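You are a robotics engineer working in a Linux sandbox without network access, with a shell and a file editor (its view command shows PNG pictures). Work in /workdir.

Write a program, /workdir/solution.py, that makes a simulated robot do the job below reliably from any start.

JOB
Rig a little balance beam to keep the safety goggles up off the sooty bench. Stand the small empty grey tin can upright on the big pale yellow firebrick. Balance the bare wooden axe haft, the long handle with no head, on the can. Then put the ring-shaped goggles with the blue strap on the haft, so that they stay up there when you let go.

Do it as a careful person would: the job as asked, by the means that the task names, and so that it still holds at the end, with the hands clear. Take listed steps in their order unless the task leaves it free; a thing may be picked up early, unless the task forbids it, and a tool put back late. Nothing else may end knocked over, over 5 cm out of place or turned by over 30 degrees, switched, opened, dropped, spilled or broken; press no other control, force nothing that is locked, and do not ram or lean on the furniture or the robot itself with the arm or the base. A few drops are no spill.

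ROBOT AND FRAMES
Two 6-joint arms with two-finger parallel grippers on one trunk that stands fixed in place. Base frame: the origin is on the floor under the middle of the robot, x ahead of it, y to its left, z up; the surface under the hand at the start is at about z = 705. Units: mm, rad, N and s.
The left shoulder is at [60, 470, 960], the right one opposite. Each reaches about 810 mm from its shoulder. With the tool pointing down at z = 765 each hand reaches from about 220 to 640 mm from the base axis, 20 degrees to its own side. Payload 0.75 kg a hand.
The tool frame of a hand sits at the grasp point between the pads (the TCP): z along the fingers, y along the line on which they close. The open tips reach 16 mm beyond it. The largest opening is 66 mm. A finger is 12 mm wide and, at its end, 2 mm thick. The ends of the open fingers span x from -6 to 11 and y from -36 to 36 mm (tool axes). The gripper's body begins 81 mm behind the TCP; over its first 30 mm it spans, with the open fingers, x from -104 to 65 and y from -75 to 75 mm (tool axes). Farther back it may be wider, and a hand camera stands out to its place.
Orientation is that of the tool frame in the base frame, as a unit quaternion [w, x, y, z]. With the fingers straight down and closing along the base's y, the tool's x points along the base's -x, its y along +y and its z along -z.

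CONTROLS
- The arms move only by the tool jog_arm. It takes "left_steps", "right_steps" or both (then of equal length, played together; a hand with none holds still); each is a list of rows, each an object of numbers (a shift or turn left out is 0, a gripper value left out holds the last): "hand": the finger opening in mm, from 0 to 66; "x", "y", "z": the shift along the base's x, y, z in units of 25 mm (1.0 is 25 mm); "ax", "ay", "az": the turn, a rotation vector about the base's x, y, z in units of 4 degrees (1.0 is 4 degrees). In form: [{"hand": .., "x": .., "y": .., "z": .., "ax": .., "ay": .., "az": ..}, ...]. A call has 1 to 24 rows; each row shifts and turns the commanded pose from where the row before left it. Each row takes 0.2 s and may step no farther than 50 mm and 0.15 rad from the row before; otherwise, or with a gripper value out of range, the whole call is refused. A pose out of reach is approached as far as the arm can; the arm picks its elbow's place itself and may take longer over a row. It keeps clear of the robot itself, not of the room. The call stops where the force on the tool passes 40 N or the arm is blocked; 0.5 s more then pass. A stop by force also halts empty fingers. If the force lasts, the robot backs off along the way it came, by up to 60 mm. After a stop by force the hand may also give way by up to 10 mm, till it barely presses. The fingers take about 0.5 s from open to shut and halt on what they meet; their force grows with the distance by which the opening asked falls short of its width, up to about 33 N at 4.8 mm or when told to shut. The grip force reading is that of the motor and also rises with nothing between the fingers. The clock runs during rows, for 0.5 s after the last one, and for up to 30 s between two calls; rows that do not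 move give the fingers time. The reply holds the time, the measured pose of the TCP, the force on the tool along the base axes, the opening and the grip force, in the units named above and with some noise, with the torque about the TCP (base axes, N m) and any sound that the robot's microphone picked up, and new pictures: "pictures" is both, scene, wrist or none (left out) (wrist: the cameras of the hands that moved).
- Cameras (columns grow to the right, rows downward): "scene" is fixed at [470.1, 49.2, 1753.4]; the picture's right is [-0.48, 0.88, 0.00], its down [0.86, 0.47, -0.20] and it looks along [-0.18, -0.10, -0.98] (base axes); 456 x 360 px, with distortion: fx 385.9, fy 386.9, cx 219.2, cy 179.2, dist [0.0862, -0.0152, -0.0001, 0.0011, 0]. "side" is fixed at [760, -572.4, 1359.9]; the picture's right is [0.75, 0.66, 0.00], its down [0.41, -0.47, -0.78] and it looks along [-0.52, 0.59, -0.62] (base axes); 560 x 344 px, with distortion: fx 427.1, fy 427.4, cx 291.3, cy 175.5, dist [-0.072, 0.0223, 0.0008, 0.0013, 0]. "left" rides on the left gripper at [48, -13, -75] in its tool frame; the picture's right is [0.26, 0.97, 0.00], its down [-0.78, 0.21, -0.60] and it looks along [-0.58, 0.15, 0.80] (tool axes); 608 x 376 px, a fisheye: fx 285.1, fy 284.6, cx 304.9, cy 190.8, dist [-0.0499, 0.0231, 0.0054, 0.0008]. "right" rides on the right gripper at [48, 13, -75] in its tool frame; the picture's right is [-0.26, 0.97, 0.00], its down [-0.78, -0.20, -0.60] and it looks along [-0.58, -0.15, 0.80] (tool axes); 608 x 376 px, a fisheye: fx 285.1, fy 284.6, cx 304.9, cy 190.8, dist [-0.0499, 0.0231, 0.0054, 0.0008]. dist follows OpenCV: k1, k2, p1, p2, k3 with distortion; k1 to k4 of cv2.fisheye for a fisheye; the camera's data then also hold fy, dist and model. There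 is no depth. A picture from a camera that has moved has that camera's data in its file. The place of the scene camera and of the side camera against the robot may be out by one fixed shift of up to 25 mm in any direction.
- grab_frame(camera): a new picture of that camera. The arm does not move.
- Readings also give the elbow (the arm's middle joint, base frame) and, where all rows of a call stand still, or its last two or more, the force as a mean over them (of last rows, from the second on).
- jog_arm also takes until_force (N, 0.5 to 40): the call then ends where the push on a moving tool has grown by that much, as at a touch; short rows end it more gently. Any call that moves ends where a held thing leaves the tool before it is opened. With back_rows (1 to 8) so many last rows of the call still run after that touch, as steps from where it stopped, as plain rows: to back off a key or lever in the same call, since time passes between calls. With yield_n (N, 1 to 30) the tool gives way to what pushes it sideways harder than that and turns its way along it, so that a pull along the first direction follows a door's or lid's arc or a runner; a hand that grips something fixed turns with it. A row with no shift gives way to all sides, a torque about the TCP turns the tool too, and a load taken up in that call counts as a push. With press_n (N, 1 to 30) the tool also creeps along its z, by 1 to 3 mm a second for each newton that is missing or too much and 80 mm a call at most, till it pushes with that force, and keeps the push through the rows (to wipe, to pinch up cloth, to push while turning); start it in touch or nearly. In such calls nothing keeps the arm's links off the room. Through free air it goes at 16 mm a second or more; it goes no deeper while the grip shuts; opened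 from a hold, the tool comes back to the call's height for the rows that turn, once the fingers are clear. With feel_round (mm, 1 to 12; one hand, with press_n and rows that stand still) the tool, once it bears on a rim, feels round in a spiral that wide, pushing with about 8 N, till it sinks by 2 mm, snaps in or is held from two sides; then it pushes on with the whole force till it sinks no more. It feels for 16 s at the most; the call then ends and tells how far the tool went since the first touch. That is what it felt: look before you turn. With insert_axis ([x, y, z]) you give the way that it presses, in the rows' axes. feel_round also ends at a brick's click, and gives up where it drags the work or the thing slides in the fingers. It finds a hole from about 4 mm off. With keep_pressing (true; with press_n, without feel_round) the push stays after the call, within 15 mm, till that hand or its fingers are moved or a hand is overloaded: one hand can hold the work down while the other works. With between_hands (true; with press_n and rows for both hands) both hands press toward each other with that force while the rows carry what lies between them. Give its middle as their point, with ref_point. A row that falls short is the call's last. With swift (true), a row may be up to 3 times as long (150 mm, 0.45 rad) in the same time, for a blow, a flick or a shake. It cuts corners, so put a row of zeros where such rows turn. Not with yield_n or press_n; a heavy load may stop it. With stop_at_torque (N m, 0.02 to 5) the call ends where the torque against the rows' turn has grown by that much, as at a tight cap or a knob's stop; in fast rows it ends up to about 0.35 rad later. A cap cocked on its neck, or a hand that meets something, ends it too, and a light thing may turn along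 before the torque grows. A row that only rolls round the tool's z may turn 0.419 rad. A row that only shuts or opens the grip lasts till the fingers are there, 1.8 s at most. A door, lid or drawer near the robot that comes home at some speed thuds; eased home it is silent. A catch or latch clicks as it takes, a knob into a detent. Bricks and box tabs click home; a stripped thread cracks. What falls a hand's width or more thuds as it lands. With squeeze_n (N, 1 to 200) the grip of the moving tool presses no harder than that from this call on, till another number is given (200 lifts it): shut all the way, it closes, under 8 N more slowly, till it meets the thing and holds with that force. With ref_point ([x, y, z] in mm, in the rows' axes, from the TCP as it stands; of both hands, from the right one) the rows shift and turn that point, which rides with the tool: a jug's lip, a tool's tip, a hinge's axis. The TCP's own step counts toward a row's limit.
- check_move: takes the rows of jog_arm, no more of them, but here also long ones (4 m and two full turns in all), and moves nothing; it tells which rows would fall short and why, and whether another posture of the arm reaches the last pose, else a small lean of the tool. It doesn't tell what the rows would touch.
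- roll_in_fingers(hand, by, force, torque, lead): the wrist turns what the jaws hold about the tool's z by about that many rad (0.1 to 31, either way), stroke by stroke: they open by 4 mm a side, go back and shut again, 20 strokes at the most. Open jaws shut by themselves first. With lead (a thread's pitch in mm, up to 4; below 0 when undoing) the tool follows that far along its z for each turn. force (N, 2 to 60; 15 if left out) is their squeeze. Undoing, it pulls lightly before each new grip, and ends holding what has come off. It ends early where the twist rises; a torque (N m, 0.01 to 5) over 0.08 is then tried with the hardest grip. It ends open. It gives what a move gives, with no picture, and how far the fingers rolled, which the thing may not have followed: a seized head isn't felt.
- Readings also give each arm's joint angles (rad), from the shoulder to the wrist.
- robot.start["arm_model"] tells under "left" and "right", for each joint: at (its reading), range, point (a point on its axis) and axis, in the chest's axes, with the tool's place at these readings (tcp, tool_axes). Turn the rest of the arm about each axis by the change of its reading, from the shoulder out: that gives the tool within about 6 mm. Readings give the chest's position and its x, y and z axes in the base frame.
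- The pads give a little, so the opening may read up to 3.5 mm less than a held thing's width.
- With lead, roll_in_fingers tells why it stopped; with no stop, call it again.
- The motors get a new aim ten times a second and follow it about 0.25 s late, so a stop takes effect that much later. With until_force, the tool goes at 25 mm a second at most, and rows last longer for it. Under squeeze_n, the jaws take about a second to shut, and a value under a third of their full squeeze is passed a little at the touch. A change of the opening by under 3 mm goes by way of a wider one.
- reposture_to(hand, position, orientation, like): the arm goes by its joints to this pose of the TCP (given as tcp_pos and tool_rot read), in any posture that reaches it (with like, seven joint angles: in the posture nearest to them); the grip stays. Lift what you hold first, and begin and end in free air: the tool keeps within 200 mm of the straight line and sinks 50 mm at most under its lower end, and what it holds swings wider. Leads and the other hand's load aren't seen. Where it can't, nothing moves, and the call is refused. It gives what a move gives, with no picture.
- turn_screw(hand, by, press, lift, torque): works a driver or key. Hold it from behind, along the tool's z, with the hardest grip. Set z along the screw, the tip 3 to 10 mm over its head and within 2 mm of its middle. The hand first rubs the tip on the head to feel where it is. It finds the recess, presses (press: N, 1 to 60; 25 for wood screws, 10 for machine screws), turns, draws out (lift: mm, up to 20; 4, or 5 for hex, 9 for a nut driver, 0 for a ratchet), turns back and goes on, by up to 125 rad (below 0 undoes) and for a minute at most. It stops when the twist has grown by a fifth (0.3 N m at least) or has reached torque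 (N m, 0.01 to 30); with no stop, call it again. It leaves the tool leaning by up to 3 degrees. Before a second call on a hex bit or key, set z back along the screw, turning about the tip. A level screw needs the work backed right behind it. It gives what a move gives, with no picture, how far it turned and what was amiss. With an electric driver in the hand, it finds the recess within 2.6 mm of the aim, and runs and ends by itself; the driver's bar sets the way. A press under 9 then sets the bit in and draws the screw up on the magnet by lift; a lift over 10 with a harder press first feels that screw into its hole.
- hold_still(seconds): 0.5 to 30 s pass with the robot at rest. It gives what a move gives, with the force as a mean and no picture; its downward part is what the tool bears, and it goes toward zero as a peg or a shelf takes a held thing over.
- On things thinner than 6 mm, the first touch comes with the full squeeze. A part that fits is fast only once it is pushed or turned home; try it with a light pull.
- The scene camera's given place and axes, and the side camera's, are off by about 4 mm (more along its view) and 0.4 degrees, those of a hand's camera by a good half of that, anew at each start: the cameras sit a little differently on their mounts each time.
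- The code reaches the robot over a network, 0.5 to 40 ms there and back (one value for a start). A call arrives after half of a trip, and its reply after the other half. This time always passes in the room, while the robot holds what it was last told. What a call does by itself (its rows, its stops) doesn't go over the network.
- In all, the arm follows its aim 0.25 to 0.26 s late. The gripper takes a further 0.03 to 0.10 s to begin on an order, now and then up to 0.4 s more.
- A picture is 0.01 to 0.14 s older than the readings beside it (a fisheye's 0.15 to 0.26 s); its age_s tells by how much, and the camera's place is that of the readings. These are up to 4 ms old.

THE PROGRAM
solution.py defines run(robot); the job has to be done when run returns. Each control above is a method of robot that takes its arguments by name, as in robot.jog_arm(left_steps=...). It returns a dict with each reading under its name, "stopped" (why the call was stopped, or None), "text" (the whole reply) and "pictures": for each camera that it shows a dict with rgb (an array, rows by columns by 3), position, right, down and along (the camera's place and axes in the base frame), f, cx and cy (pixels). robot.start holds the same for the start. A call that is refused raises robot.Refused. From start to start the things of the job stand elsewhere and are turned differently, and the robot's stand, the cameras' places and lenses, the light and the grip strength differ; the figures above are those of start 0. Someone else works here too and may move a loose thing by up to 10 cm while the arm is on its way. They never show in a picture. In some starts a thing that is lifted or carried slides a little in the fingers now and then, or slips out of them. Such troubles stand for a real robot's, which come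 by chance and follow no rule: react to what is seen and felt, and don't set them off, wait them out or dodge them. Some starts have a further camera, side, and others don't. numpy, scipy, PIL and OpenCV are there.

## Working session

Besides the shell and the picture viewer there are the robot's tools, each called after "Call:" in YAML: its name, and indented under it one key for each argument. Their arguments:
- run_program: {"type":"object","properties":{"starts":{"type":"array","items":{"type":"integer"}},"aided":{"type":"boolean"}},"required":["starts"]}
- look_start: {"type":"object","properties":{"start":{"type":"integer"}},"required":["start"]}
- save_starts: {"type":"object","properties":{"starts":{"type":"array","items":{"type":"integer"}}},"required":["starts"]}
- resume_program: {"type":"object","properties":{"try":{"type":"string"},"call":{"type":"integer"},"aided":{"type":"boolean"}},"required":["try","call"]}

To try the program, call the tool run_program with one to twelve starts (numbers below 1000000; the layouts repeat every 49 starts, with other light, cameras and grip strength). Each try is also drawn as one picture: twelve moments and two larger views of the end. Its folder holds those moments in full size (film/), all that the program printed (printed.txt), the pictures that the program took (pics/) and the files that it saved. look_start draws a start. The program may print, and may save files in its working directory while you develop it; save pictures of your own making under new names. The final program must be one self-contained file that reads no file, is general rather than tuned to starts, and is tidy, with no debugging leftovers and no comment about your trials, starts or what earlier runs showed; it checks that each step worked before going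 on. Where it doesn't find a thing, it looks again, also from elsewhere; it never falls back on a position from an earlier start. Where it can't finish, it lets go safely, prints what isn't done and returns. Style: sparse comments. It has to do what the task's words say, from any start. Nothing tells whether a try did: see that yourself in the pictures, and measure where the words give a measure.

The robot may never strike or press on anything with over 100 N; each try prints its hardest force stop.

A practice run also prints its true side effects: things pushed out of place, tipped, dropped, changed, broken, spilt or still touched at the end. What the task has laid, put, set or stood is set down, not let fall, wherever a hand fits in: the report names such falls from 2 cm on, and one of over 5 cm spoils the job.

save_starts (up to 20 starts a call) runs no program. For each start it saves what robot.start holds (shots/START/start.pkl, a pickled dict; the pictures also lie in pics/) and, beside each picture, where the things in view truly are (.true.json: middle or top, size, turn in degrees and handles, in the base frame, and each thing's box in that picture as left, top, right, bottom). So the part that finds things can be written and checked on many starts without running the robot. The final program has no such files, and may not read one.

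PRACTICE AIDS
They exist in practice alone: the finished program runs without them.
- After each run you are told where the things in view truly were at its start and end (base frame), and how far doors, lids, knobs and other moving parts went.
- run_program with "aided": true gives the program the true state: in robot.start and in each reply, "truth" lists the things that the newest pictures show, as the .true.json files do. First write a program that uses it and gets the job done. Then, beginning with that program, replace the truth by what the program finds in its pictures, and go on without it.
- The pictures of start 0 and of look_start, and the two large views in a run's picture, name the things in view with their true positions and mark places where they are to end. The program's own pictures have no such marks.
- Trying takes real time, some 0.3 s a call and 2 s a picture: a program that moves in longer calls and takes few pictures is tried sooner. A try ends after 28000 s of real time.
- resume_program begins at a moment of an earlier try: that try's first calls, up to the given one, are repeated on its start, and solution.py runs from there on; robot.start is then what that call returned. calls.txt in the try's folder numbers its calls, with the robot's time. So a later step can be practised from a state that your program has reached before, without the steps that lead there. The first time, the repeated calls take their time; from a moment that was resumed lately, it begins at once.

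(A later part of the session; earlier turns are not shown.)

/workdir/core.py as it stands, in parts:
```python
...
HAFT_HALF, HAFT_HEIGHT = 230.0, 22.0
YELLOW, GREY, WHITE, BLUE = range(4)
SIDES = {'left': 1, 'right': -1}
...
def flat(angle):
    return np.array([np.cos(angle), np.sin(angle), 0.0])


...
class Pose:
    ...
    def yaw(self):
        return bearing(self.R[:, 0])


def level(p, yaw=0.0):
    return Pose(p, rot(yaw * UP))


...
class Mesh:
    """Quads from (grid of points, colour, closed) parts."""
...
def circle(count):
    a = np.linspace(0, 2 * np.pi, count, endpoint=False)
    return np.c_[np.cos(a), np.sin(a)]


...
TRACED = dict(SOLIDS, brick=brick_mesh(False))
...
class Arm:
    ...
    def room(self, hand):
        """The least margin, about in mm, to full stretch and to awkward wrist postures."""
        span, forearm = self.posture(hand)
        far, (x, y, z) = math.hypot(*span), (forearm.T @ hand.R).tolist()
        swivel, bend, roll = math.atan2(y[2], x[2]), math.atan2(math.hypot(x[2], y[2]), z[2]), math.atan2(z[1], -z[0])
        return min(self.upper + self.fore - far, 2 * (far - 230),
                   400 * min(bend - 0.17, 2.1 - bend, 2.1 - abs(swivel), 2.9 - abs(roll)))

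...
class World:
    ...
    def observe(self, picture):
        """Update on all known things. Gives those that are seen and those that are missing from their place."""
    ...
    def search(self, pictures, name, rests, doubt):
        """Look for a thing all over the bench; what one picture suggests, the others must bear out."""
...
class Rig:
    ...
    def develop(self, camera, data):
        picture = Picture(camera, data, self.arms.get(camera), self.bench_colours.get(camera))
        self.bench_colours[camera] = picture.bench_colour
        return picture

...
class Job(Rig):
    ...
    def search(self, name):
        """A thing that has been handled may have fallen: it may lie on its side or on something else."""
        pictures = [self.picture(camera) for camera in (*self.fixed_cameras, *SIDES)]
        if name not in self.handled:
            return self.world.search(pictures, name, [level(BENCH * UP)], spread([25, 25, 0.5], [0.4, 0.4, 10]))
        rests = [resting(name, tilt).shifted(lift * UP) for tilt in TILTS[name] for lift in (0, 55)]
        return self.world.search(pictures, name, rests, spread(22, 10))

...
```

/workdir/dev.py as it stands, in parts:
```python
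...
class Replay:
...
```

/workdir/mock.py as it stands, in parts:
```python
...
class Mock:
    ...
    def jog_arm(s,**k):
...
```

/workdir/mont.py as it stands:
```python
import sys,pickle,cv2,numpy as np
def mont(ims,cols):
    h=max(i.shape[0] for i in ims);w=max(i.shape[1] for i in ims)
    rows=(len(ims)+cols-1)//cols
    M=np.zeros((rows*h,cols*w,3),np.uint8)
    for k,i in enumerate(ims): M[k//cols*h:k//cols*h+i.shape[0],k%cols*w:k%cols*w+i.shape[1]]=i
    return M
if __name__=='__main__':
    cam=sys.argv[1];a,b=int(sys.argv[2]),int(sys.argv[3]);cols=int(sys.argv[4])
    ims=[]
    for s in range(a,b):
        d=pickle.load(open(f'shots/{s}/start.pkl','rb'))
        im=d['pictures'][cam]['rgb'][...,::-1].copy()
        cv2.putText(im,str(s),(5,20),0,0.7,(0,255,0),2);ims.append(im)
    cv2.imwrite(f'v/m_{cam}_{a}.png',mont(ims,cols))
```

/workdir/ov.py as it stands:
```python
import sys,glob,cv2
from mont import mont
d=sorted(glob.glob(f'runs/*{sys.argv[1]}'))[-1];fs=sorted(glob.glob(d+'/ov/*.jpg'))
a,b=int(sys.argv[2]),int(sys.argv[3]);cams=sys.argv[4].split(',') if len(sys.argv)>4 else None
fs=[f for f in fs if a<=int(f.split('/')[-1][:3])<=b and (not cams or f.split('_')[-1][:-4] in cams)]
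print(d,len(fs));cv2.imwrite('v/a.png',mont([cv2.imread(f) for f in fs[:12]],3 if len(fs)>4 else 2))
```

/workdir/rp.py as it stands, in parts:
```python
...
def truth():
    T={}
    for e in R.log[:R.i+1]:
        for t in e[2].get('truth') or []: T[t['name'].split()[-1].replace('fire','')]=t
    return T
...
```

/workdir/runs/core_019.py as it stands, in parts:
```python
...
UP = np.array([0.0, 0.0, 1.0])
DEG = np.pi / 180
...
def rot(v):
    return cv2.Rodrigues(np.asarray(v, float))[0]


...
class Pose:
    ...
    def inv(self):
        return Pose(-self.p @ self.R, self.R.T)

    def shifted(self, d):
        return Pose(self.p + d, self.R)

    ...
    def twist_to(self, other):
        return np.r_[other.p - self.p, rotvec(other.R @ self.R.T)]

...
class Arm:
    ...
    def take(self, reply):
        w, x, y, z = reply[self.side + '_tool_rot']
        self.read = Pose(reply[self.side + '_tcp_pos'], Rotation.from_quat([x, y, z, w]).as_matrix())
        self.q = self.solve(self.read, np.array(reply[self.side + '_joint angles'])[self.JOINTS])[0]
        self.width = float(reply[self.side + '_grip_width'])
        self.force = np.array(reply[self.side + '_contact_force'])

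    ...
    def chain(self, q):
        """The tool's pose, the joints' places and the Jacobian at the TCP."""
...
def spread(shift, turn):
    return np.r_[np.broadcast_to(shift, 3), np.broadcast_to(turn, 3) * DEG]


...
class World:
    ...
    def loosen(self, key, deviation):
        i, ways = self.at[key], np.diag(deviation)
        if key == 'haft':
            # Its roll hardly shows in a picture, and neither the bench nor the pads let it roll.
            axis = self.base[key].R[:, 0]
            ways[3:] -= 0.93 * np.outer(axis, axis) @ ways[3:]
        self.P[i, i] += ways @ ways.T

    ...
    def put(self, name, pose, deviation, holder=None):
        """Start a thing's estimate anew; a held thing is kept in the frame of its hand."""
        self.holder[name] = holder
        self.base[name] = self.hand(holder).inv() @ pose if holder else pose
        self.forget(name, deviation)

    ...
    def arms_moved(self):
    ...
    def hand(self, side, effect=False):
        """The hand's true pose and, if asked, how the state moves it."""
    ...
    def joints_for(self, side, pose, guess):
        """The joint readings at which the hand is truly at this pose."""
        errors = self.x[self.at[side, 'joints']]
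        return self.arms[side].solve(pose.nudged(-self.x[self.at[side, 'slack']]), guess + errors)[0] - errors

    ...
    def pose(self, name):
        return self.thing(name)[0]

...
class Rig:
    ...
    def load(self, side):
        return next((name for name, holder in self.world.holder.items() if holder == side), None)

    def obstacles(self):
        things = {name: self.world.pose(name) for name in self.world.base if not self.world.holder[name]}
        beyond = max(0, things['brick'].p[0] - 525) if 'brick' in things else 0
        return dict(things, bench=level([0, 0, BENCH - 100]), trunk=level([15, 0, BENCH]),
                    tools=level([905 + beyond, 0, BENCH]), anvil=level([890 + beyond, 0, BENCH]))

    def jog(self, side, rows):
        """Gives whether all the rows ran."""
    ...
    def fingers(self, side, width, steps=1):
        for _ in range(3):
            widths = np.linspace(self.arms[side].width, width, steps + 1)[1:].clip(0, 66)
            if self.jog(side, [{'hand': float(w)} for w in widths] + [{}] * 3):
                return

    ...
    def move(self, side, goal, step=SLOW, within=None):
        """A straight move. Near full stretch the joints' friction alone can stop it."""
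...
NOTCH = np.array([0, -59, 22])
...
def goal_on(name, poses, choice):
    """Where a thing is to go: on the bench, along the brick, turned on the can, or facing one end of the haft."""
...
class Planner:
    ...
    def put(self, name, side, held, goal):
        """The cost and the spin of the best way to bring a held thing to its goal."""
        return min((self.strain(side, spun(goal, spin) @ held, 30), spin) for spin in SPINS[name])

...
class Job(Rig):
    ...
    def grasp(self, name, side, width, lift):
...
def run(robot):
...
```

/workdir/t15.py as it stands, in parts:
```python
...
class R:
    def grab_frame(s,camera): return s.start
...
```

```bash
cd /workdir; cat > rp2.py <<'E'
"""replay a run up to a call and pickle the job"""
import sys,pickle,importlib.util
import dev
spec=importlib.util.spec_from_file_location('core',sys.argv[2]);C=importlib.util.module_from_spec(spec);sys.modules['core']=C;spec.loader.exec_module(C)
d=sys.argv[1];R=dev.Replay(d+'/log.pkl');stops=[int(x) for x in sys.argv[3:]];Js=[]
ini=C.Job.__init__
def ini2(J,r): ini(J,r);Js.append(J)
C.Job.__init__=ini2
class Cut:
    start=R.start;Refused=R.Refused
    def __getattr__(s,n):
        if R.i in stops:
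            J=Js[0];r=J.robot;J.robot=None;pickle.dump(J,open(f'snap/{d.split("/")[-1]}_{R.i}.job','wb'));J.robot=r;print('saved',R.i)
            if R.i==max(stops): raise SystemExit
        return getattr(R,n)
C.run(Cut())
E
export OMP_NUM_THREADS=1 OPENBLAS_NUM_THREADS=1; grep -n '== loosen' runs/019_start47/out.txt; grep -A6 -E '^298 ' runs/019_start47/out.txt | cut -c1-150; (python3 rp2.py runs/019_start47 runs/core_019.py 243 298 299 > rp2.log 2>&1 &) ; sed -n '297,303p' runs/019_start47/calls.txt; python3 - <<'E'
import pickle
L=pickle.load(open('runs/019_start47/log.pkl','rb'))
for i in range(294,303): print(i,L[i][0],str(L[i][1])[:150])
E
```

```text
329:299 == loosen_grip left
354:319 == loosen_grip left
298   left  b0:0.00 c0:0.00 h64:0.57 g75:0.70   b[ 9 -4 -1] c[ 9 -4  0]t0/0 h[ 6 -7  4]t0/5 g*[ 9 -6  1]t10/11
299 l n2 to [541  82 951] miss [-0.7 -1.6 -3.9] [ 0.2  0.4 -0. ] F[-10  15   1] w45.1 play[ 2 25  6  4  4  4]
299 == loosen_grip left
299 == fingers left 56 2
       width 56.0
301   right b78:1.00 c94:1.00 h210:0.78 g157:0.65   b[10 -4 -1] c[10 -5  0]t0/0 h[ 6 -7  5]t0/5 g[10 -7  2]t14/14
302   left  b0:0.00 c0:0.00 h63:0.86 g120:0.89   b[10 -4 -1] c[10 -5  0]t0/0 h[ 6 -7  5]t0/5 g[10 -6  1]t14/14
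297 374.4 s grab_frame
298 374.9 s grab_frame
299 376.9 s jog_arm
300 378.8 s jog_arm
301 378.8 s grab_frame
302 379.8 s grab_frame
303 380.5 s grab_frame
294 grab_frame {'camera': 'right'}
295 grab_frame {'camera': 'left'}
296 jog_arm {'left_steps': [{'x': 0.0019880051401469246, 'y': -0.009392554639835566, 'z': -0.544779316948593, 'ax': 0.20603549648778538, 'ay': 0.17268521105920268
297 grab_frame {'camera': 'right'}
298 grab_frame {'camera': 'left'}
299 jog_arm {'left_steps': [{'x': -0.024848287612021524, 'y': -0.06488828040890439, 'z': 0.03397076868820477, 'ax': -0.06581486045545705, 'ay': 0.0546084081947844
300 jog_arm {'left_steps': [{'hand': 50.55}, {'hand': 56.0}, {}, {}, {}]}
301 grab_frame {'camera': 'right'}
302 grab_frame {'camera': 'left'}
```

```bash
cd /workdir; cat > xl2.py <<'E'
import sys; sys.path.insert(0,'/workdir')
import core,dev,cv2,pickle,traceback
from core import *
from xlib import wrapper
def load(robot,f):
    J=pickle.load(open('/workdir/snap/'+f+'.job','rb'));J.robot=robot;return J
def T(robot,cam='side'):
    robot.grab_frame(camera=cam);T=robot.truth
    g,h=T['goggles'],T['haft'];a=np.radians(h['yaw']);dd=np.array(g['centre'])-h['centre'];u=np.array([np.cos(a),np.sin(a),0]);u*=np.sign(u@dd);v=np.cross([0,0,1],u)
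    return f"lat{dd@v:5.1f} z{g['centre'][2]:.0f} t{g['tilt']} h{np.diff(g['foot_top_z'])[0]:.0f} gy{g['yaw']:.0f} H{h['centre'][0]:.0f},{h['centre'][1]:.0f},{h['yaw']:.0f}"
E
cat > solution.py <<'E'
import sys; sys.path.insert(0,'/workdir')
from xl2 import *
@wrapper
def run(robot):
    ims=[]
    def show(tag,r=None):
        print('>',tag,T(robot),r and (r['left_tcp_pos'],r['left_grip_width'],r['left_grasp_force']));ims.append(robot.grab_frame(camera='right')['pictures']['right']['rgb'][90:290,170:470,::-1])
    show('start')
    for n in (10,4,2,1):
        show(f'sq{n}',robot.jog_arm(left_steps=[{'hand':0}]+[{}]*5,squeeze_n=n))
    for w in (49,53,57):
        show(f'w{w}',robot.jog_arm(left_steps=[{'hand':w}]+[{}]*3))
    from mont import mont
    cv2.imwrite('/workdir/v/a.png',mont([np.ascontiguousarray(i[::-1,::-1]) for i in ims],4))
E
```

```text
(no output)
```

Call:
resume_program:
  try: "019_start47"
  call: 299
  aided: true

```text
start 47: the program ran to its end; ended at 390 s after 23 calls; force stops 0; side effects: none; picture: runs/021_start47/film.png
truly, at the start (base frame, mm): tin water can middle [538.0, -340.0, 765.0], turned 80.0 degrees; yellow firebrick middle [539.0, 16.0, 737.0], turned 74.0 degrees; hickory axe haft middle [396.0, 242.0, 716.0], turned 87.0 degrees; safety goggles middle [540.0, 260.0, 742.0], turned 1.0 degrees
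truly, at the end (base frame, mm): tin water can middle [545.0, 46.0, 829.0], turned -166.0 degrees; yellow firebrick middle [539.0, 16.0, 737.0], turned 74.0 degrees; hickory axe haft middle [549.0, 47.0, 899.0], turned -72.0 degrees; safety goggles middle [552.0, 31.0, 937.0], turned -163.0 degrees; ball-pein hammer middle [700.0, -267.0, 717.0], turned 90.0 degrees; centre punch middle [685.0, 50.0, 711.0], turned 0.0 degrees; cross-pein hammer middle [715.0, 340.0, 721.0], turned -90.0 degrees; round hot punch middle [730.0, 15.0, 714.0], turned 0.0 degrees; bottom fuller middle [800.0, -200.0, 749.0], turned -90.0 degrees; lid middle [805.0, -310.0, 781.0], turned -90.0 degrees; borax tub middle [805.0, -310.0, 744.0], turned -90.0 degrees; axe head forging middle [941.0, 17.0, 926.0], turned -124.0 degrees; short sledge hammer middle [898.0, -123.0, 989.0], turned -124.0 degrees
truly, parts that move: vice jaw slides from 0 (shut) to 80 (open) mm: 0 at the start, 0 to 0 on the way, 0 at the end; vice screw bar turns from 0 (shut) to 200 (open) degrees: 0 at the start, 0 to 0 on the way, 0 at the end; forge door turns from 0 (shut) to 100 (open) degrees: 0 at the start, 0 to 0 on the way, 0 at the end; calliper leg turns from 0 (shut) to 60 (open) degrees: 0 at the start, 0 to 0 on the way, 0 at the end
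> start lat -0.8 z941 t10 h104 gy-161 H549,47,-72 None
> sq10 lat -0.2 z941 t10 h105 gy-160 H549,47,-72 ([540.1, 102.4, 947.9], 45.7, 10.1)
> sq4 lat -1.1 z940 t10 h106 gy-160 H549,47,-72 ([539.6, 101.6, 947.5], 46.3, 4.0)
> sq2 lat -1.1 z939 t9 h105 gy-160 H549,47,-72 ([539.5, 101.4, 947.2], 46.0, 3.9)
> sq1 lat -1.1 z939 t9 h106 gy-160 H549,47,-72 ([538.8, 100.9, 947.1], 46.0, 3.4)
> w49 lat -2.1 z937 t7 h97 gy-163 H549,47,-72 ([537.9, 100.5, 943.6], 48.8, 0.0)
> w53 lat -2.1 z937 t7 h97 gy-163 H549,47,-72 ([538.1, 100.6, 943.6], 53.0, 0.1)
> w57 lat -2.1 z937 t7 h97 gy-163 H549,47,-72 ([537.9, 100.4, 943.2], 57.0, 0.2)
```

```bash
cd /workdir; cat rp2.log; grep -A7 WATCH runs/019_start0/out.txt | cut -c1-60;  grep -A7 WATCH runs/019_start21/out.txt | cut -c1-60; grep PLAN runs/019_start21/out.txt | tail -1
```

```text
saved 243
saved 298
saved 299
WATCH ['right', 'left']
192   right b37:0.95 c104:0.96 h145:0.94 g135:0.67   b[ 5  0
193   left  b0:0.00 c0:0.00 h73:0.97 g109:0.93   b[ 5  0 -1]
194   scene b51:1.00 c0:0.00 h112:0.65 g96:0.47   b[ 5  0 -1
195   side  b91:0.99 c28:1.00 h37:0.81 g120:0.91   b[ 5  0 -
196 l n6 to [473  30 966] miss [0.4 0.  1.4] [-0.1 -0.2 -0.1
197   right b38:0.96 c87:0.95 h134:0.93 g130:0.59   b[ 5  0 
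198   left  b0:0.00 c7:1.00 h102:0.97 g106:0.87   b[ 5  0 -1
WATCH ['right', 'left']
138   right b52:0.99 c104:0.91 h129:0.78 g122:0.67   b[ 1 -1
139   left  b0:0.00 c0:0.00 h60:0.75 g56:0.67   b[ 1 -1  0] 
140   scene b46:1.00 c10:0.73 h186:0.88 g123:0.65   b[ 1 -1 
141   side  b63:1.00 c17:0.94 h99:0.75 g85:0.85   b[ 1 -1  0
142 l n4 to [518 -42 965] miss [ 0.9  1.5 -0.3] [ 0.2 -0.3  
143 l n1 to [518 -42 965] miss [-0.5 -0.3 -0.8] [0.  0.2 0.1
144   right b52:1.00 c88:0.94 h124:0.76 g130:0.63   b[ 1 -1 
PLAN goggles c2.7 1.57 left lean 55 at [  0. -59.  60.] op 66 0s
```

```bash
cd /workdir; export OMP_NUM_THREADS=1 OPENBLAS_NUM_THREADS=1; python3 rp2.py runs/019_start0 runs/core_019.py 195 & python3 rp2.py runs/019_start21 runs/core_019.py 141; wait; cat >> xl2.py <<'E'
def trial(J,robot,choice,dx,h,relax,soft,roll=0):
    W=J.world;side='left';arm=J.arms[side]
    def goal(): return goal_on('goggles',J.obstacles(),choice)@Pose(NOTCH+[dx,0,0],rot([0,roll*DEG,0]))@Pose(-NOTCH)
    def aim(z): return goal().shifted(z*UP)@W.pose('goggles').inv()@W.hand(side)
    def look(): J.look('right','left')
    for z in 13,7: J.move(side,aim(z),6,within=1.5);look()
    tgt=aim(h);q=W.joints_for(side,tgt,arm.q);J.move(side,tgt,3);m=W.hand(side).twist_to(tgt)[:3]
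    if relax:
        tw=arm.chain(q+arm.lead)[0].twist_to(arm.read);arm.lead=np.zeros(6);p0=arm.read.p
        row=tw/2/np.repeat([25,4*DEG],3);J.jog(side,[dict(zip(('x','y','z','ax','ay','az'),row.tolist()))]*2+[{}])
    W.loosen('haft',spread([1,1,.05],[.05,.05,1]));look();a=T(robot)
    n=(goal().inv()@W.pose('goggles'))(NOTCH)-NOTCH;p1=arm.read.p
    W.put('goggles',W.pose('goggles'),spread(2,5))
    if soft:
        arm.take(robot.jog_arm(left_steps=[{'hand':0}]+[{}]*5,squeeze_n=3))
        arm.take(robot.jog_arm(left_steps=[{'hand':arm.width+3.2}]+[{}]*3))
        arm.take(robot.jog_arm(left_steps=[{'hand':56}]+[{}]*2,squeeze_n=200));W.arms_moved()
    else: J.fingers(side,56,2)
    for _ in range(2): W.loosen('goggles',spread(1,3));look()
    r=np.degrees(W.pose('goggles').R[2,0]);b=T(robot)
    print(f'> dx{dx} h{h} r{roll} {"R" if relax else "-"}{"S" if soft else "-"} e{n[0]:.1f},{n[2]:.1f}',' '.join(a.split(' z')[0].split()),a[a.index(' z'):a.index(' t')],f'| spring{np.round(arm.read.p-p1).astype(int)} roll{r:.0f}',b[:b.index(' h')])
    if robot.truth['goggles']['tilt']>30: return False
    J.grasp('goggles',side,J.grip_width,14);look();return True
E
cat > solution.py <<'E'
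import sys; sys.path.insert(0,'/workdir')
from xl2 import *
@wrapper
def run(robot):
    J=load(robot,'019_start0_195')
    for dx,h,relax,soft in [(d,0,1,s) for s in (1,0) for d in (0,1.5,-1.5,3,-3)]+[(0,-3,0,0),(0,-3,1,0),(0,-3,1,1),(4.5,0,1,1),(-4.5,0,1,1)]:
        if not trial(J,robot,np.pi/2,dx,h,relax,soft): break
E
```

```text
saved 141
saved 195
```

Call:
resume_program:
  try: "019_start0"
  call: 195
  aided: true

```text
start 0: the program ran to its end; ended at 386 s after 176 calls; force stops 0; side effects: none; picture: runs/022_start0/film.png
truly, at the start (base frame, mm): tin water can middle [393.0, -308.0, 765.0], turned -74.0 degrees; yellow firebrick middle [486.0, -65.0, 737.0], turned -76.0 degrees; hickory axe haft middle [347.0, 172.0, 716.0], turned 95.0 degrees; safety goggles middle [506.0, 234.0, 742.0], turned -88.0 degrees
truly, at the end (base frame, mm): tin water can middle [473.0, -10.0, 829.0], turned -73.0 degrees; yellow firebrick middle [486.0, -65.0, 737.0], turned -76.0 degrees; hickory axe haft middle [473.0, -12.0, 899.0], turned 98.0 degrees; safety goggles middle [457.0, -47.0, 934.0], turned 179.0 degrees; ball-pein hammer middle [650.0, -317.0, 717.0], turned 90.0 degrees; bottom fuller middle [750.0, -250.0, 749.0], turned -90.0 degrees; centre punch middle [635.0, 0.0, 711.0], turned 0.0 degrees; round hot punch middle [680.0, -35.0, 714.0], turned 0.0 degrees; cross-pein hammer middle [665.0, 290.0, 721.0], turned -90.0 degrees; lid middle [755.0, -360.0, 781.0], turned -90.0 degrees; borax tub middle [755.0, -360.0, 744.0], turned -90.0 degrees; axe head forging middle [891.0, -33.0, 926.0], turned -124.0 degrees; short sledge hammer middle [848.0, -173.0, 989.0], turned -124.0 degrees
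truly, parts that move: vice jaw slides from 0 (shut) to 80 (open) mm: 0 at the start, 0 to 0 on the way, 0 at the end; calliper leg turns from 0 (shut) to 60 (open) degrees: 0 at the start, 0 to 0 on the way, 0 at the end; bench grinder wheels turns from 0 (shut) to 180 (open) degrees: 0 at the start, 0 to 0 on the way, 0 at the end
> dx0 h0 r0 RS e-1.5,6.8 lat 2.8  z949 | spring[0 0 3] roll-1 lat  3.4 z937 t7
> dx1.5 h0 r0 RS e-0.4,-0.0 lat -1.2  z941 | spring[0 0 1] roll0 lat -0.2 z937 t7
> dx-1.5 h0 r0 RS e-0.7,1.0 lat 2.6  z942 | spring[0 0 0] roll5 lat  3.9 z937 t9
> dx3 h0 r0 RS e-2.7,0.4 lat 0.9  z941 | spring[ 1 -1  1] roll-0 lat  0.7 z937 t7
> dx-3 h0 r0 RS e1.1,0.1 lat 1.7  z940 | spring[0 0 1] roll0 lat  1.7 z937 t7
> dx0 h0 r0 R- e-0.5,3.7 lat 1.9  z944 | spring[ 0 -1  1] roll-0 lat  1.5 z937 t7
> dx1.5 h0 r0 R- e0.5,0.6 lat -3.1  z941 | spring[0 0 0] roll-13 lat-13.3 z935 t14
Traceback (most recent call last):
```

```bash
cd /workdir; tail -32 runs/022_start0/out.txt | cut -c1-160 | grep -v '^    '; python3 ov.py start0 165 180
```

```text
164 l n3 to [467  39 978] miss [ 0.3  0.1 -1.1] [-0.1  0.1  0.2] F[ 2 -3  6] w41.4 play[ 2 21  6  3  3  3]
166   right b34:0.99 c69:0.97 h135:0.94 g137:0.67   b[ 6 -2 -1] c[ 6 -2  1]t0/0 h[ 5 -4  2]t0/4 g*[ 6 -3  0]t10/10
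167   left  b0:0.00 c28:0.96 h108:0.93 g107:0.99   b[ 6 -2 -1] c[ 6 -2  1]t0/0 h[ 4 -4  2]t0/5 g*[ 5 -3  0]t10/10
168 == fingers left 56 2
170   right b35:0.99 c57:0.96 h132:0.93 g142:0.67   b[ 7 -2 -1] c[ 6 -2  1]t0/0 h[ 6 -4  2]t0/5 g[ 5 -3  0]t14/14
171   left  b0:0.00 c22:1.00 h105:0.91 g117:0.93   b[ 6 -2 -1] c[ 6 -2  1]t0/0 h[ 6 -4  2]t0/5 g[ 5 -3  0]t14/14
172   right b35:0.99 c57:0.96 h132:0.95 g136:0.64   b[ 6 -2 -1] c[ 6 -2  1]t0/0 h[ 6 -4  2]t0/5 g[ 5 -3  0]t14/14
173   left  b0:0.00 c22:1.00 h105:0.93 g114:0.95   b[ 6 -2 -1] c[ 6 -2  1]t0/0 h[ 5 -4  2]t0/5 g[ 5 -3  0]t14/14
> dx1.5 h0 r0 R- e0.5,0.6 lat -3.1  z941 | spring[0 0 0] roll-13 lat-13.3 z935 t14
174 == grasp goggles left 14
174 == fingers left 0
175 == fingers left 66
Traceback (most recent call last):
  File "/workdir/xlib.py", line 22, in run
  File "solution.py", line 7, in run
  File "/workdir/xl2.py", line 33, in trial
  File "/workdir/dev.py", line 83, in g
  File "/workdir/core.py", line 1199, in grasp
core.Trouble: goggles missed by the fingers

runs/022_start0 6
```

View /workdir/v/a.png

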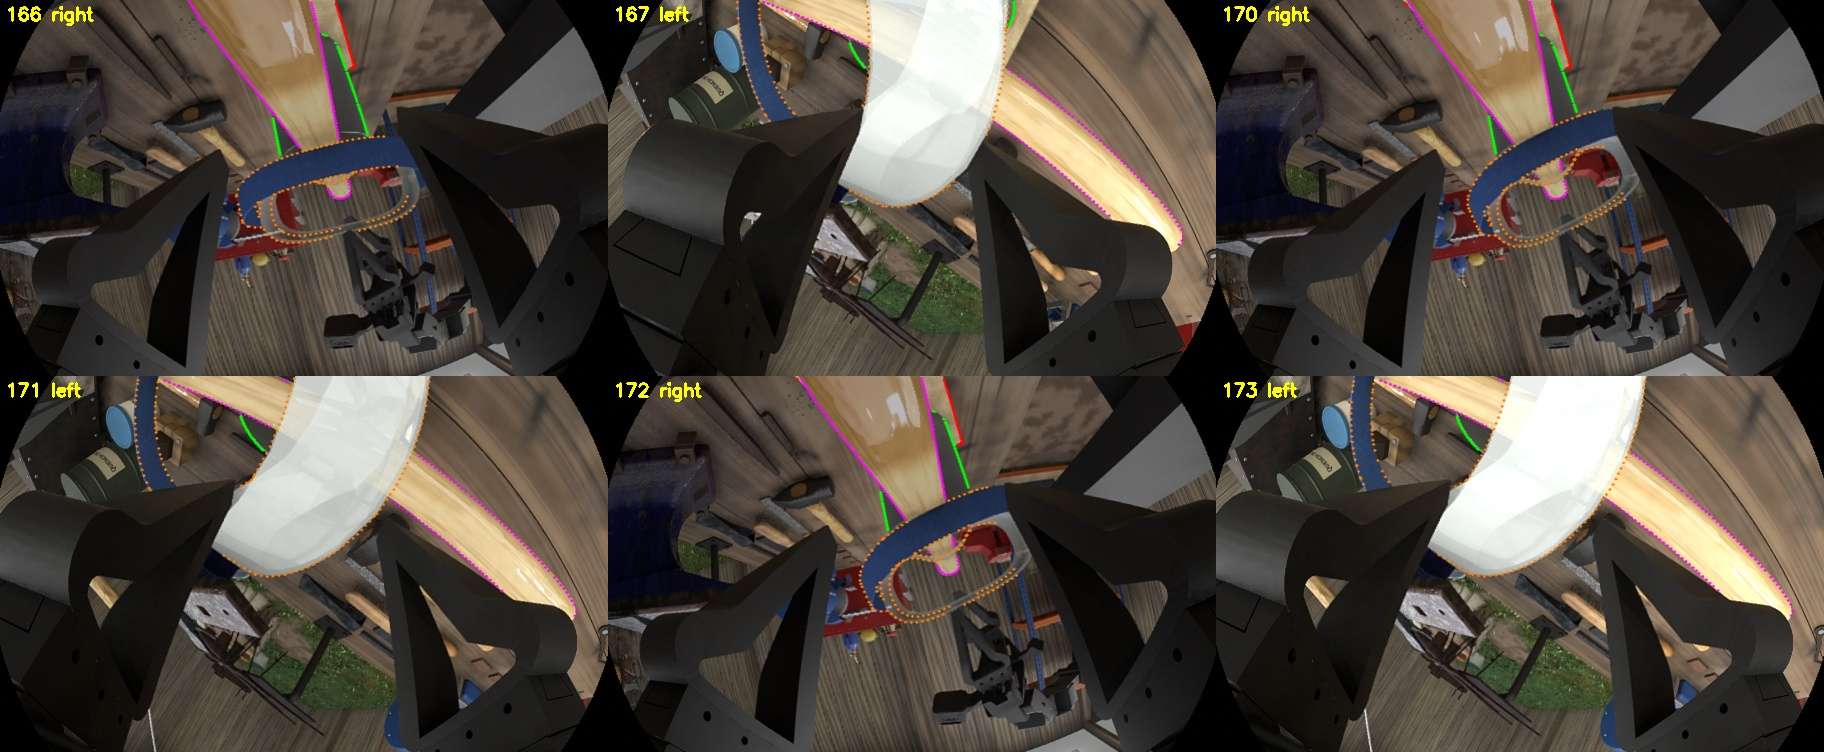

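```bash
cd /workdir; python3 - <<'E'
s=open('xl2.py').read()
s=s.replace("tw=arm.chain(q+arm.lead)[0].twist_to(arm.read);arm.lead=np.zeros(6);p0=arm.read.p","tw=arm.chain(q)[0].twist_to(arm.read)")
s=s.replace("    def look(): J.look('right','left')\n","    def look(): J.look('right','left')\n    if not hasattr(J,'g0'): J.g0=W.pose('goggles').inv()@W.hand(side)\n")
s=s.replace("    J.grasp('goggles',side,J.grip_width,14)","    g=W.pose('goggles')@J.g0;h0=W.hand(side)\n    if J.arms[side].room(g)<30 or g.R[2,2]>-0.55: g=Pose(g.p,h0.R)\n    J.move(side,g,4,within=2.5)\n    J.grasp('goggles',side,42,14)")
open('xl2.py','w').write(s)
E
cat > solution.py <<'E'
import sys; sys.path.insert(0,'/workdir')
from xl2 import *
@wrapper
def run(robot):
    J=load(robot,'019_start0_195')
    for dx,h,relax,soft in [(d,0,0,s) for d in (-1.5,-3,-4,1.5,2.5) for s in (1,0)]+[(-5,0,0,1),(-5,0,0,0),(3.5,0,0,1),(0,-3,0,0),(0,-3,0,1),(0,3,0,0),(0,3,0,1)]:
        if not trial(J,robot,np.pi/2,dx,h,relax,soft): break
E
```

```text
(no output)
```

Call:
resume_program:
  try: "019_start0"
  call: 195
  aided: true

```text
start 0: the program ran to its end; ended at 696 s after 464 calls; force stops 0; side effects: goggles is still touched; picture: runs/023_start0/film.png
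truly, at the start (base frame, mm): tin water can middle [393.0, -308.0, 765.0], turned -74.0 degrees; yellow firebrick middle [486.0, -65.0, 737.0], turned -76.0 degrees; hickory axe haft middle [347.0, 172.0, 716.0], turned 95.0 degrees; safety goggles middle [506.0, 234.0, 742.0], turned -88.0 degrees
truly, at the end (base frame, mm): tin water can middle [475.0, -10.0, 829.0], turned -76.0 degrees; yellow firebrick middle [486.0, -65.0, 737.0], turned -76.0 degrees; hickory axe haft middle [479.0, -13.0, 899.0], turned 89.0 degrees; safety goggles middle [481.0, -29.0, 955.0], turned -179.0 degrees; ball-pein hammer middle [650.0, -317.0, 717.0], turned 90.0 degrees; centre punch middle [635.0, 0.0, 711.0], turned 0.0 degrees; bottom fuller middle [750.0, -250.0, 749.0], turned -90.0 degrees; cross-pein hammer middle [665.0, 290.0, 721.0], turned -90.0 degrees; round hot punch middle [680.0, -35.0, 714.0], turned 0.0 degrees; lid middle [755.0, -360.0, 781.0], turned -90.0 degrees; borax tub middle [755.0, -360.0, 744.0], turned -90.0 degrees; axe head forging middle [891.0, -33.0, 926.0], turned -124.0 degrees; short sledge hammer middle [848.0, -173.0, 989.0], turned -124.0 degrees
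> dx-1.5 h0 r0 -S e-0.3,1.2 lat 3.1  z941 | spring[0 0 2] roll0 lat  4.1 z937 t7
> dx-1.5 h0 r0 -- e1.0,-0.1 lat 1.3  z940 | spring[-1  0 -4] roll-2 lat  0.0 z937 t8
> dx-3 h0 r0 -S e1.1,-0.1 lat 2.3  z940 | spring[-1  0 -3] roll-0 lat  2.3 z937 t7
> dx-3 h0 r0 -- e0.3,0.5 lat 3.1  z941 | spring[ 0  1 -3] roll1 lat  3.0 z937 t7
> dx-4 h0 r0 -S e-2.5,2.5 lat 7.2  z942 | spring[-1  0 -3] roll9 lat 10.2 z936 t12
> dx-4 h0 r0 -- e1.3,2.2 lat 4.8  z941 | spring[ 0  0 -3] roll8 lat  8.9 z936 t11
> dx1.5 h0 r0 -S e0.0,2.2 lat -2.4  z941 | spring[ 0  0 -3] roll-0 lat -2.5 z937 t7
> dx1.5 h0 r0 -- e-1.4,0.7 lat 0.9  z941 | spring[0 0 0] roll7 lat  5.8 z936 t10
> dx2.5 h0 r0 -S e0.4,2.0 lat -1.0  z941 | spring[ 0  0 -2] roll2 lat -0.0 z937 t8
> dx2.5 h0 r0 -- e-0.9,1.7 lat 0.1  z940 | spring[ 0  0 -4] roll1 lat  0.0 z937 t7
> dx-5 h0 r0 -S e1.3,2.0 lat 6.5  z941 | spring[ 0  1 -1] roll11 lat 11.5 z935 t13
> dx-5 h0 r0 -- e1.9,2.1 lat 3.8  z940 | spring[ 0  0 -6] roll0 lat  3.7 z937 t7
> dx3.5 h0 r0 -S e-2.2,0.9 lat -2.3  z940 | spring[-2  0 -1] roll-8 lat -7.2 z936 t11
> dx0 h-3 r0 -- e-0.4,0.4 lat 0.8  z940 | spring[-1  0 -7] roll3 lat  3.8 z937 t8
> dx0 h-3 r0 -S e0.1,0.6 lat 1.0  z941 | spring[-1  1 -8] roll-7 lat -3.8 z936 t10
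> dx0 h3 r0 -- e-0.9,2.4 lat 2.2  z941 | spring[ 0  0 -1] roll-2 lat  2.2 z937 t7
> dx0 h3 r0 -S e-0.9,2.5 lat 2.2  z942 | spring[ 0  1 -3] roll-1 lat  1.2 z937 t7
```

```bash
cd /workdir; export OMP_NUM_THREADS=1 OPENBLAS_NUM_THREADS=1; for s in 9 19 20 21 22 25 26 28 29 30 0 47; do n=$(grep -A1 WATCH runs/019_start$s/out.txt | tail -1 | awk '{print $1-1}'); echo "runs/019_start$s runs/core_019.py $n"; done > jobs.txt; cat jobs.txt | tr '\n' ';'; cat jobs.txt | timeout 575 xargs -P2 -L1 python3 rp2.py 2>&1 | grep -v Trouble | tr '\n' ' '
```

```text
runs/019_start9 runs/core_019.py 292;runs/019_start19 runs/core_019.py 163;runs/019_start20 runs/core_019.py 153;runs/019_start21 runs/core_019.py 137;runs/019_start22 runs/core_019.py 151;runs/019_start25 runs/core_019.py 265;runs/019_start26 runs/core_019.py 153;runs/019_start28 runs/core_019.py 146;runs/019_start29 runs/core_019.py 141;runs/019_start30 runs/core_019.py 136;runs/019_start0 runs/core_019.py 191;runs/019_start47 runs/core_019.py 239;saved 163 saved 153 saved 137 saved 292 saved 151 saved 153 saved 265 saved 146 saved 141 saved 136 saved 191 saved 239 
```

```bash
cd /workdir; cat > t23.py <<'E'
import sys,pickle,re,glob,numpy as np,core as C
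from core import *
mesh0=TRACED['haft'];out0=Mesh.outline;cur={}
def outline(m,pic,pose):
    X,n,c=out0(m,pic,pose)
    if m is TRACED['haft'] and pic.name in SIDES and cur['cut']:
        k=X[:,2]>cur['cut'];return X[k],n[k],c[k]
    return X,n,c
Mesh.outline=outline
def mesh(hs):
    x = np.r_[-HAFT_HALF, np.linspace(-HAFT_HALF, HAFT_HALF, 24), HAFT_HALF]
    width = np.interp(np.abs(x), [40, 120, 190, 215, 230], [15.2, 16, 17.3, 17.2, 15.5]);height = np.interp(np.abs(x), [40,190,215,230], hs)
    width[[0, -1]] = height[[0, -1]] = 0.01;ring = circle(20)
    return Mesh((np.array([np.c_[np.full(20, a), w * ring[:, 0], 11.3 + h * ring[:, 1]] for a, w, h in zip(x, width, height)]), YELLOW, True))
V={'0':(0,0,None),'1':(1,0,None),'2':(1,7,None),'3':(0,7,None),'4':(1,7,[10.5,11.5,11.3,9.5]),'5':(1,0,[10.5,11.5,11.3,9.5]),'6':(0,7,[10.5,11.5,11.3,9.5])}
for v in sys.argv[1:]:
    pin,cur['cut'],hs=V[v];TRACED['haft']=mesh(hs) if hs else mesh0;res=[]
    for line in open('jobs.txt'):
        d,_,n=line.split();n=int(n);J=pickle.load(open(f'snap/{d[5:]}_{n}.job','rb'));W=J.world;L=pickle.load(open(d+'/log.pkl','rb'))
        end=int(re.search(r'(\d+) == loosen',open(d+'/out.txt').read())[1]);T={};e=[]
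        if pin:
            h=W.pose('haft');W.put('haft',level([*h.p[:2],W.pose('can').p[2]+119],h.yaw()),spread([2,2,0.2],[0.1,0.1,1]))
        for i,(k,a,o) in enumerate(L[:min(end,n+22)+1]):
            for t in o.get('truth') or []: T[t['name'].split()[-1]]=t
            if i<=n: continue
            if k=='jog_arm':
                for arm in J.arms.values(): arm.take(o)
                W.arms_moved()
            else:
                c=a['camera']
                if c=='right':
                    for name in W.base: W.loosen(name, spread(0.8, 0.8) if W.holder[name] else spread([0.3, 0.3, 0.05], [0.02, 0.02, 0.15]))
                W.observe(J.develop(c,o['pictures'][c]))
                if c=='left' and i>n+5:
                    g,h=W.pose('goggles'),W.pose('haft');v_=-g.R[:,0]*[1,1,0];y=np.radians(T['haft']['yaw']);w=np.cross(UP,flat(y));w*=np.sign(w@v_);u=np.cross(UP,h.R[:,0]);u*=np.sign(u@v_)
                    e.append(((g([0,0,37.5])-h([0,0,11.3]))@u-(np.array(T['goggles']['centre'])-T['haft']['centre'])@w,h([0,0,11.3])[2]-899))
        res.append(np.mean(e,0))
    res=np.array(res);print(v,V[v],'lat',np.round(res[:,0],1),f'mean {res[:,0].mean():.2f} sd {res[:,0].std():.2f} z {res[:,1].mean():.1f} {res[:,1].std():.1f}',flush=True)
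E
export OMP_NUM_THREADS=1 OPENBLAS_NUM_THREADS=1; (timeout 570 python3 t23.py 0 2 4 6 & timeout 570 python3 t23.py 1 3 5; wait)
```

```text
0 (0, 0, None) lat [ 0.5  1.1  1.3  1.   1.3  0.8  0.2  0.8  1.2  0.6 -0.2  2.3] mean 0.91 sd 0.61 z 2.0 0.9
1 (1, 0, None) lat [ 0.7  1.1  1.1  1.   0.4  0.1  0.1  0.8  1.3  0.6 -0.3  1.6] mean 0.72 sd 0.54 z 1.0 0.6
2 (1, 7, None) lat [ 1.   0.9  1.2  1.1  0.3 -0.1  0.1  0.8  1.3  0.5 -0.3  2.2] mean 0.74 sd 0.67 z 1.1 0.6
3 (0, 7, None) lat [ 0.6  1.1  1.3  1.1  0.8  0.6  0.2  0.8  1.2  0.5 -0.2  2.7] mean 0.89 sd 0.69 z 2.0 0.9
4 (1, 7, [10.5, 11.5, 11.3, 9.5]) lat [ 0.9  1.   1.2  1.1  0.2  0.   0.   0.7  1.3  0.5 -0.4  1.4] mean 0.68 sd 0.56 z 1.0 0.6
5 (1, 0, [10.5, 11.5, 11.3, 9.5]) lat [ 0.8  1.1  1.1  1.   0.7  0.1  0.   0.7  1.3  0.7 -0.4  1.3] mean 0.72 sd 0.51 z 1.0 0.5
6 (0, 7, [10.5, 11.5, 11.3, 9.5]) lat [ 0.7  1.   1.4  1.2  0.6  0.7  0.2  0.8  1.2  0.6 -0.3  2.3] mean 0.86 sd 0.62 z 1.9 0.9
```

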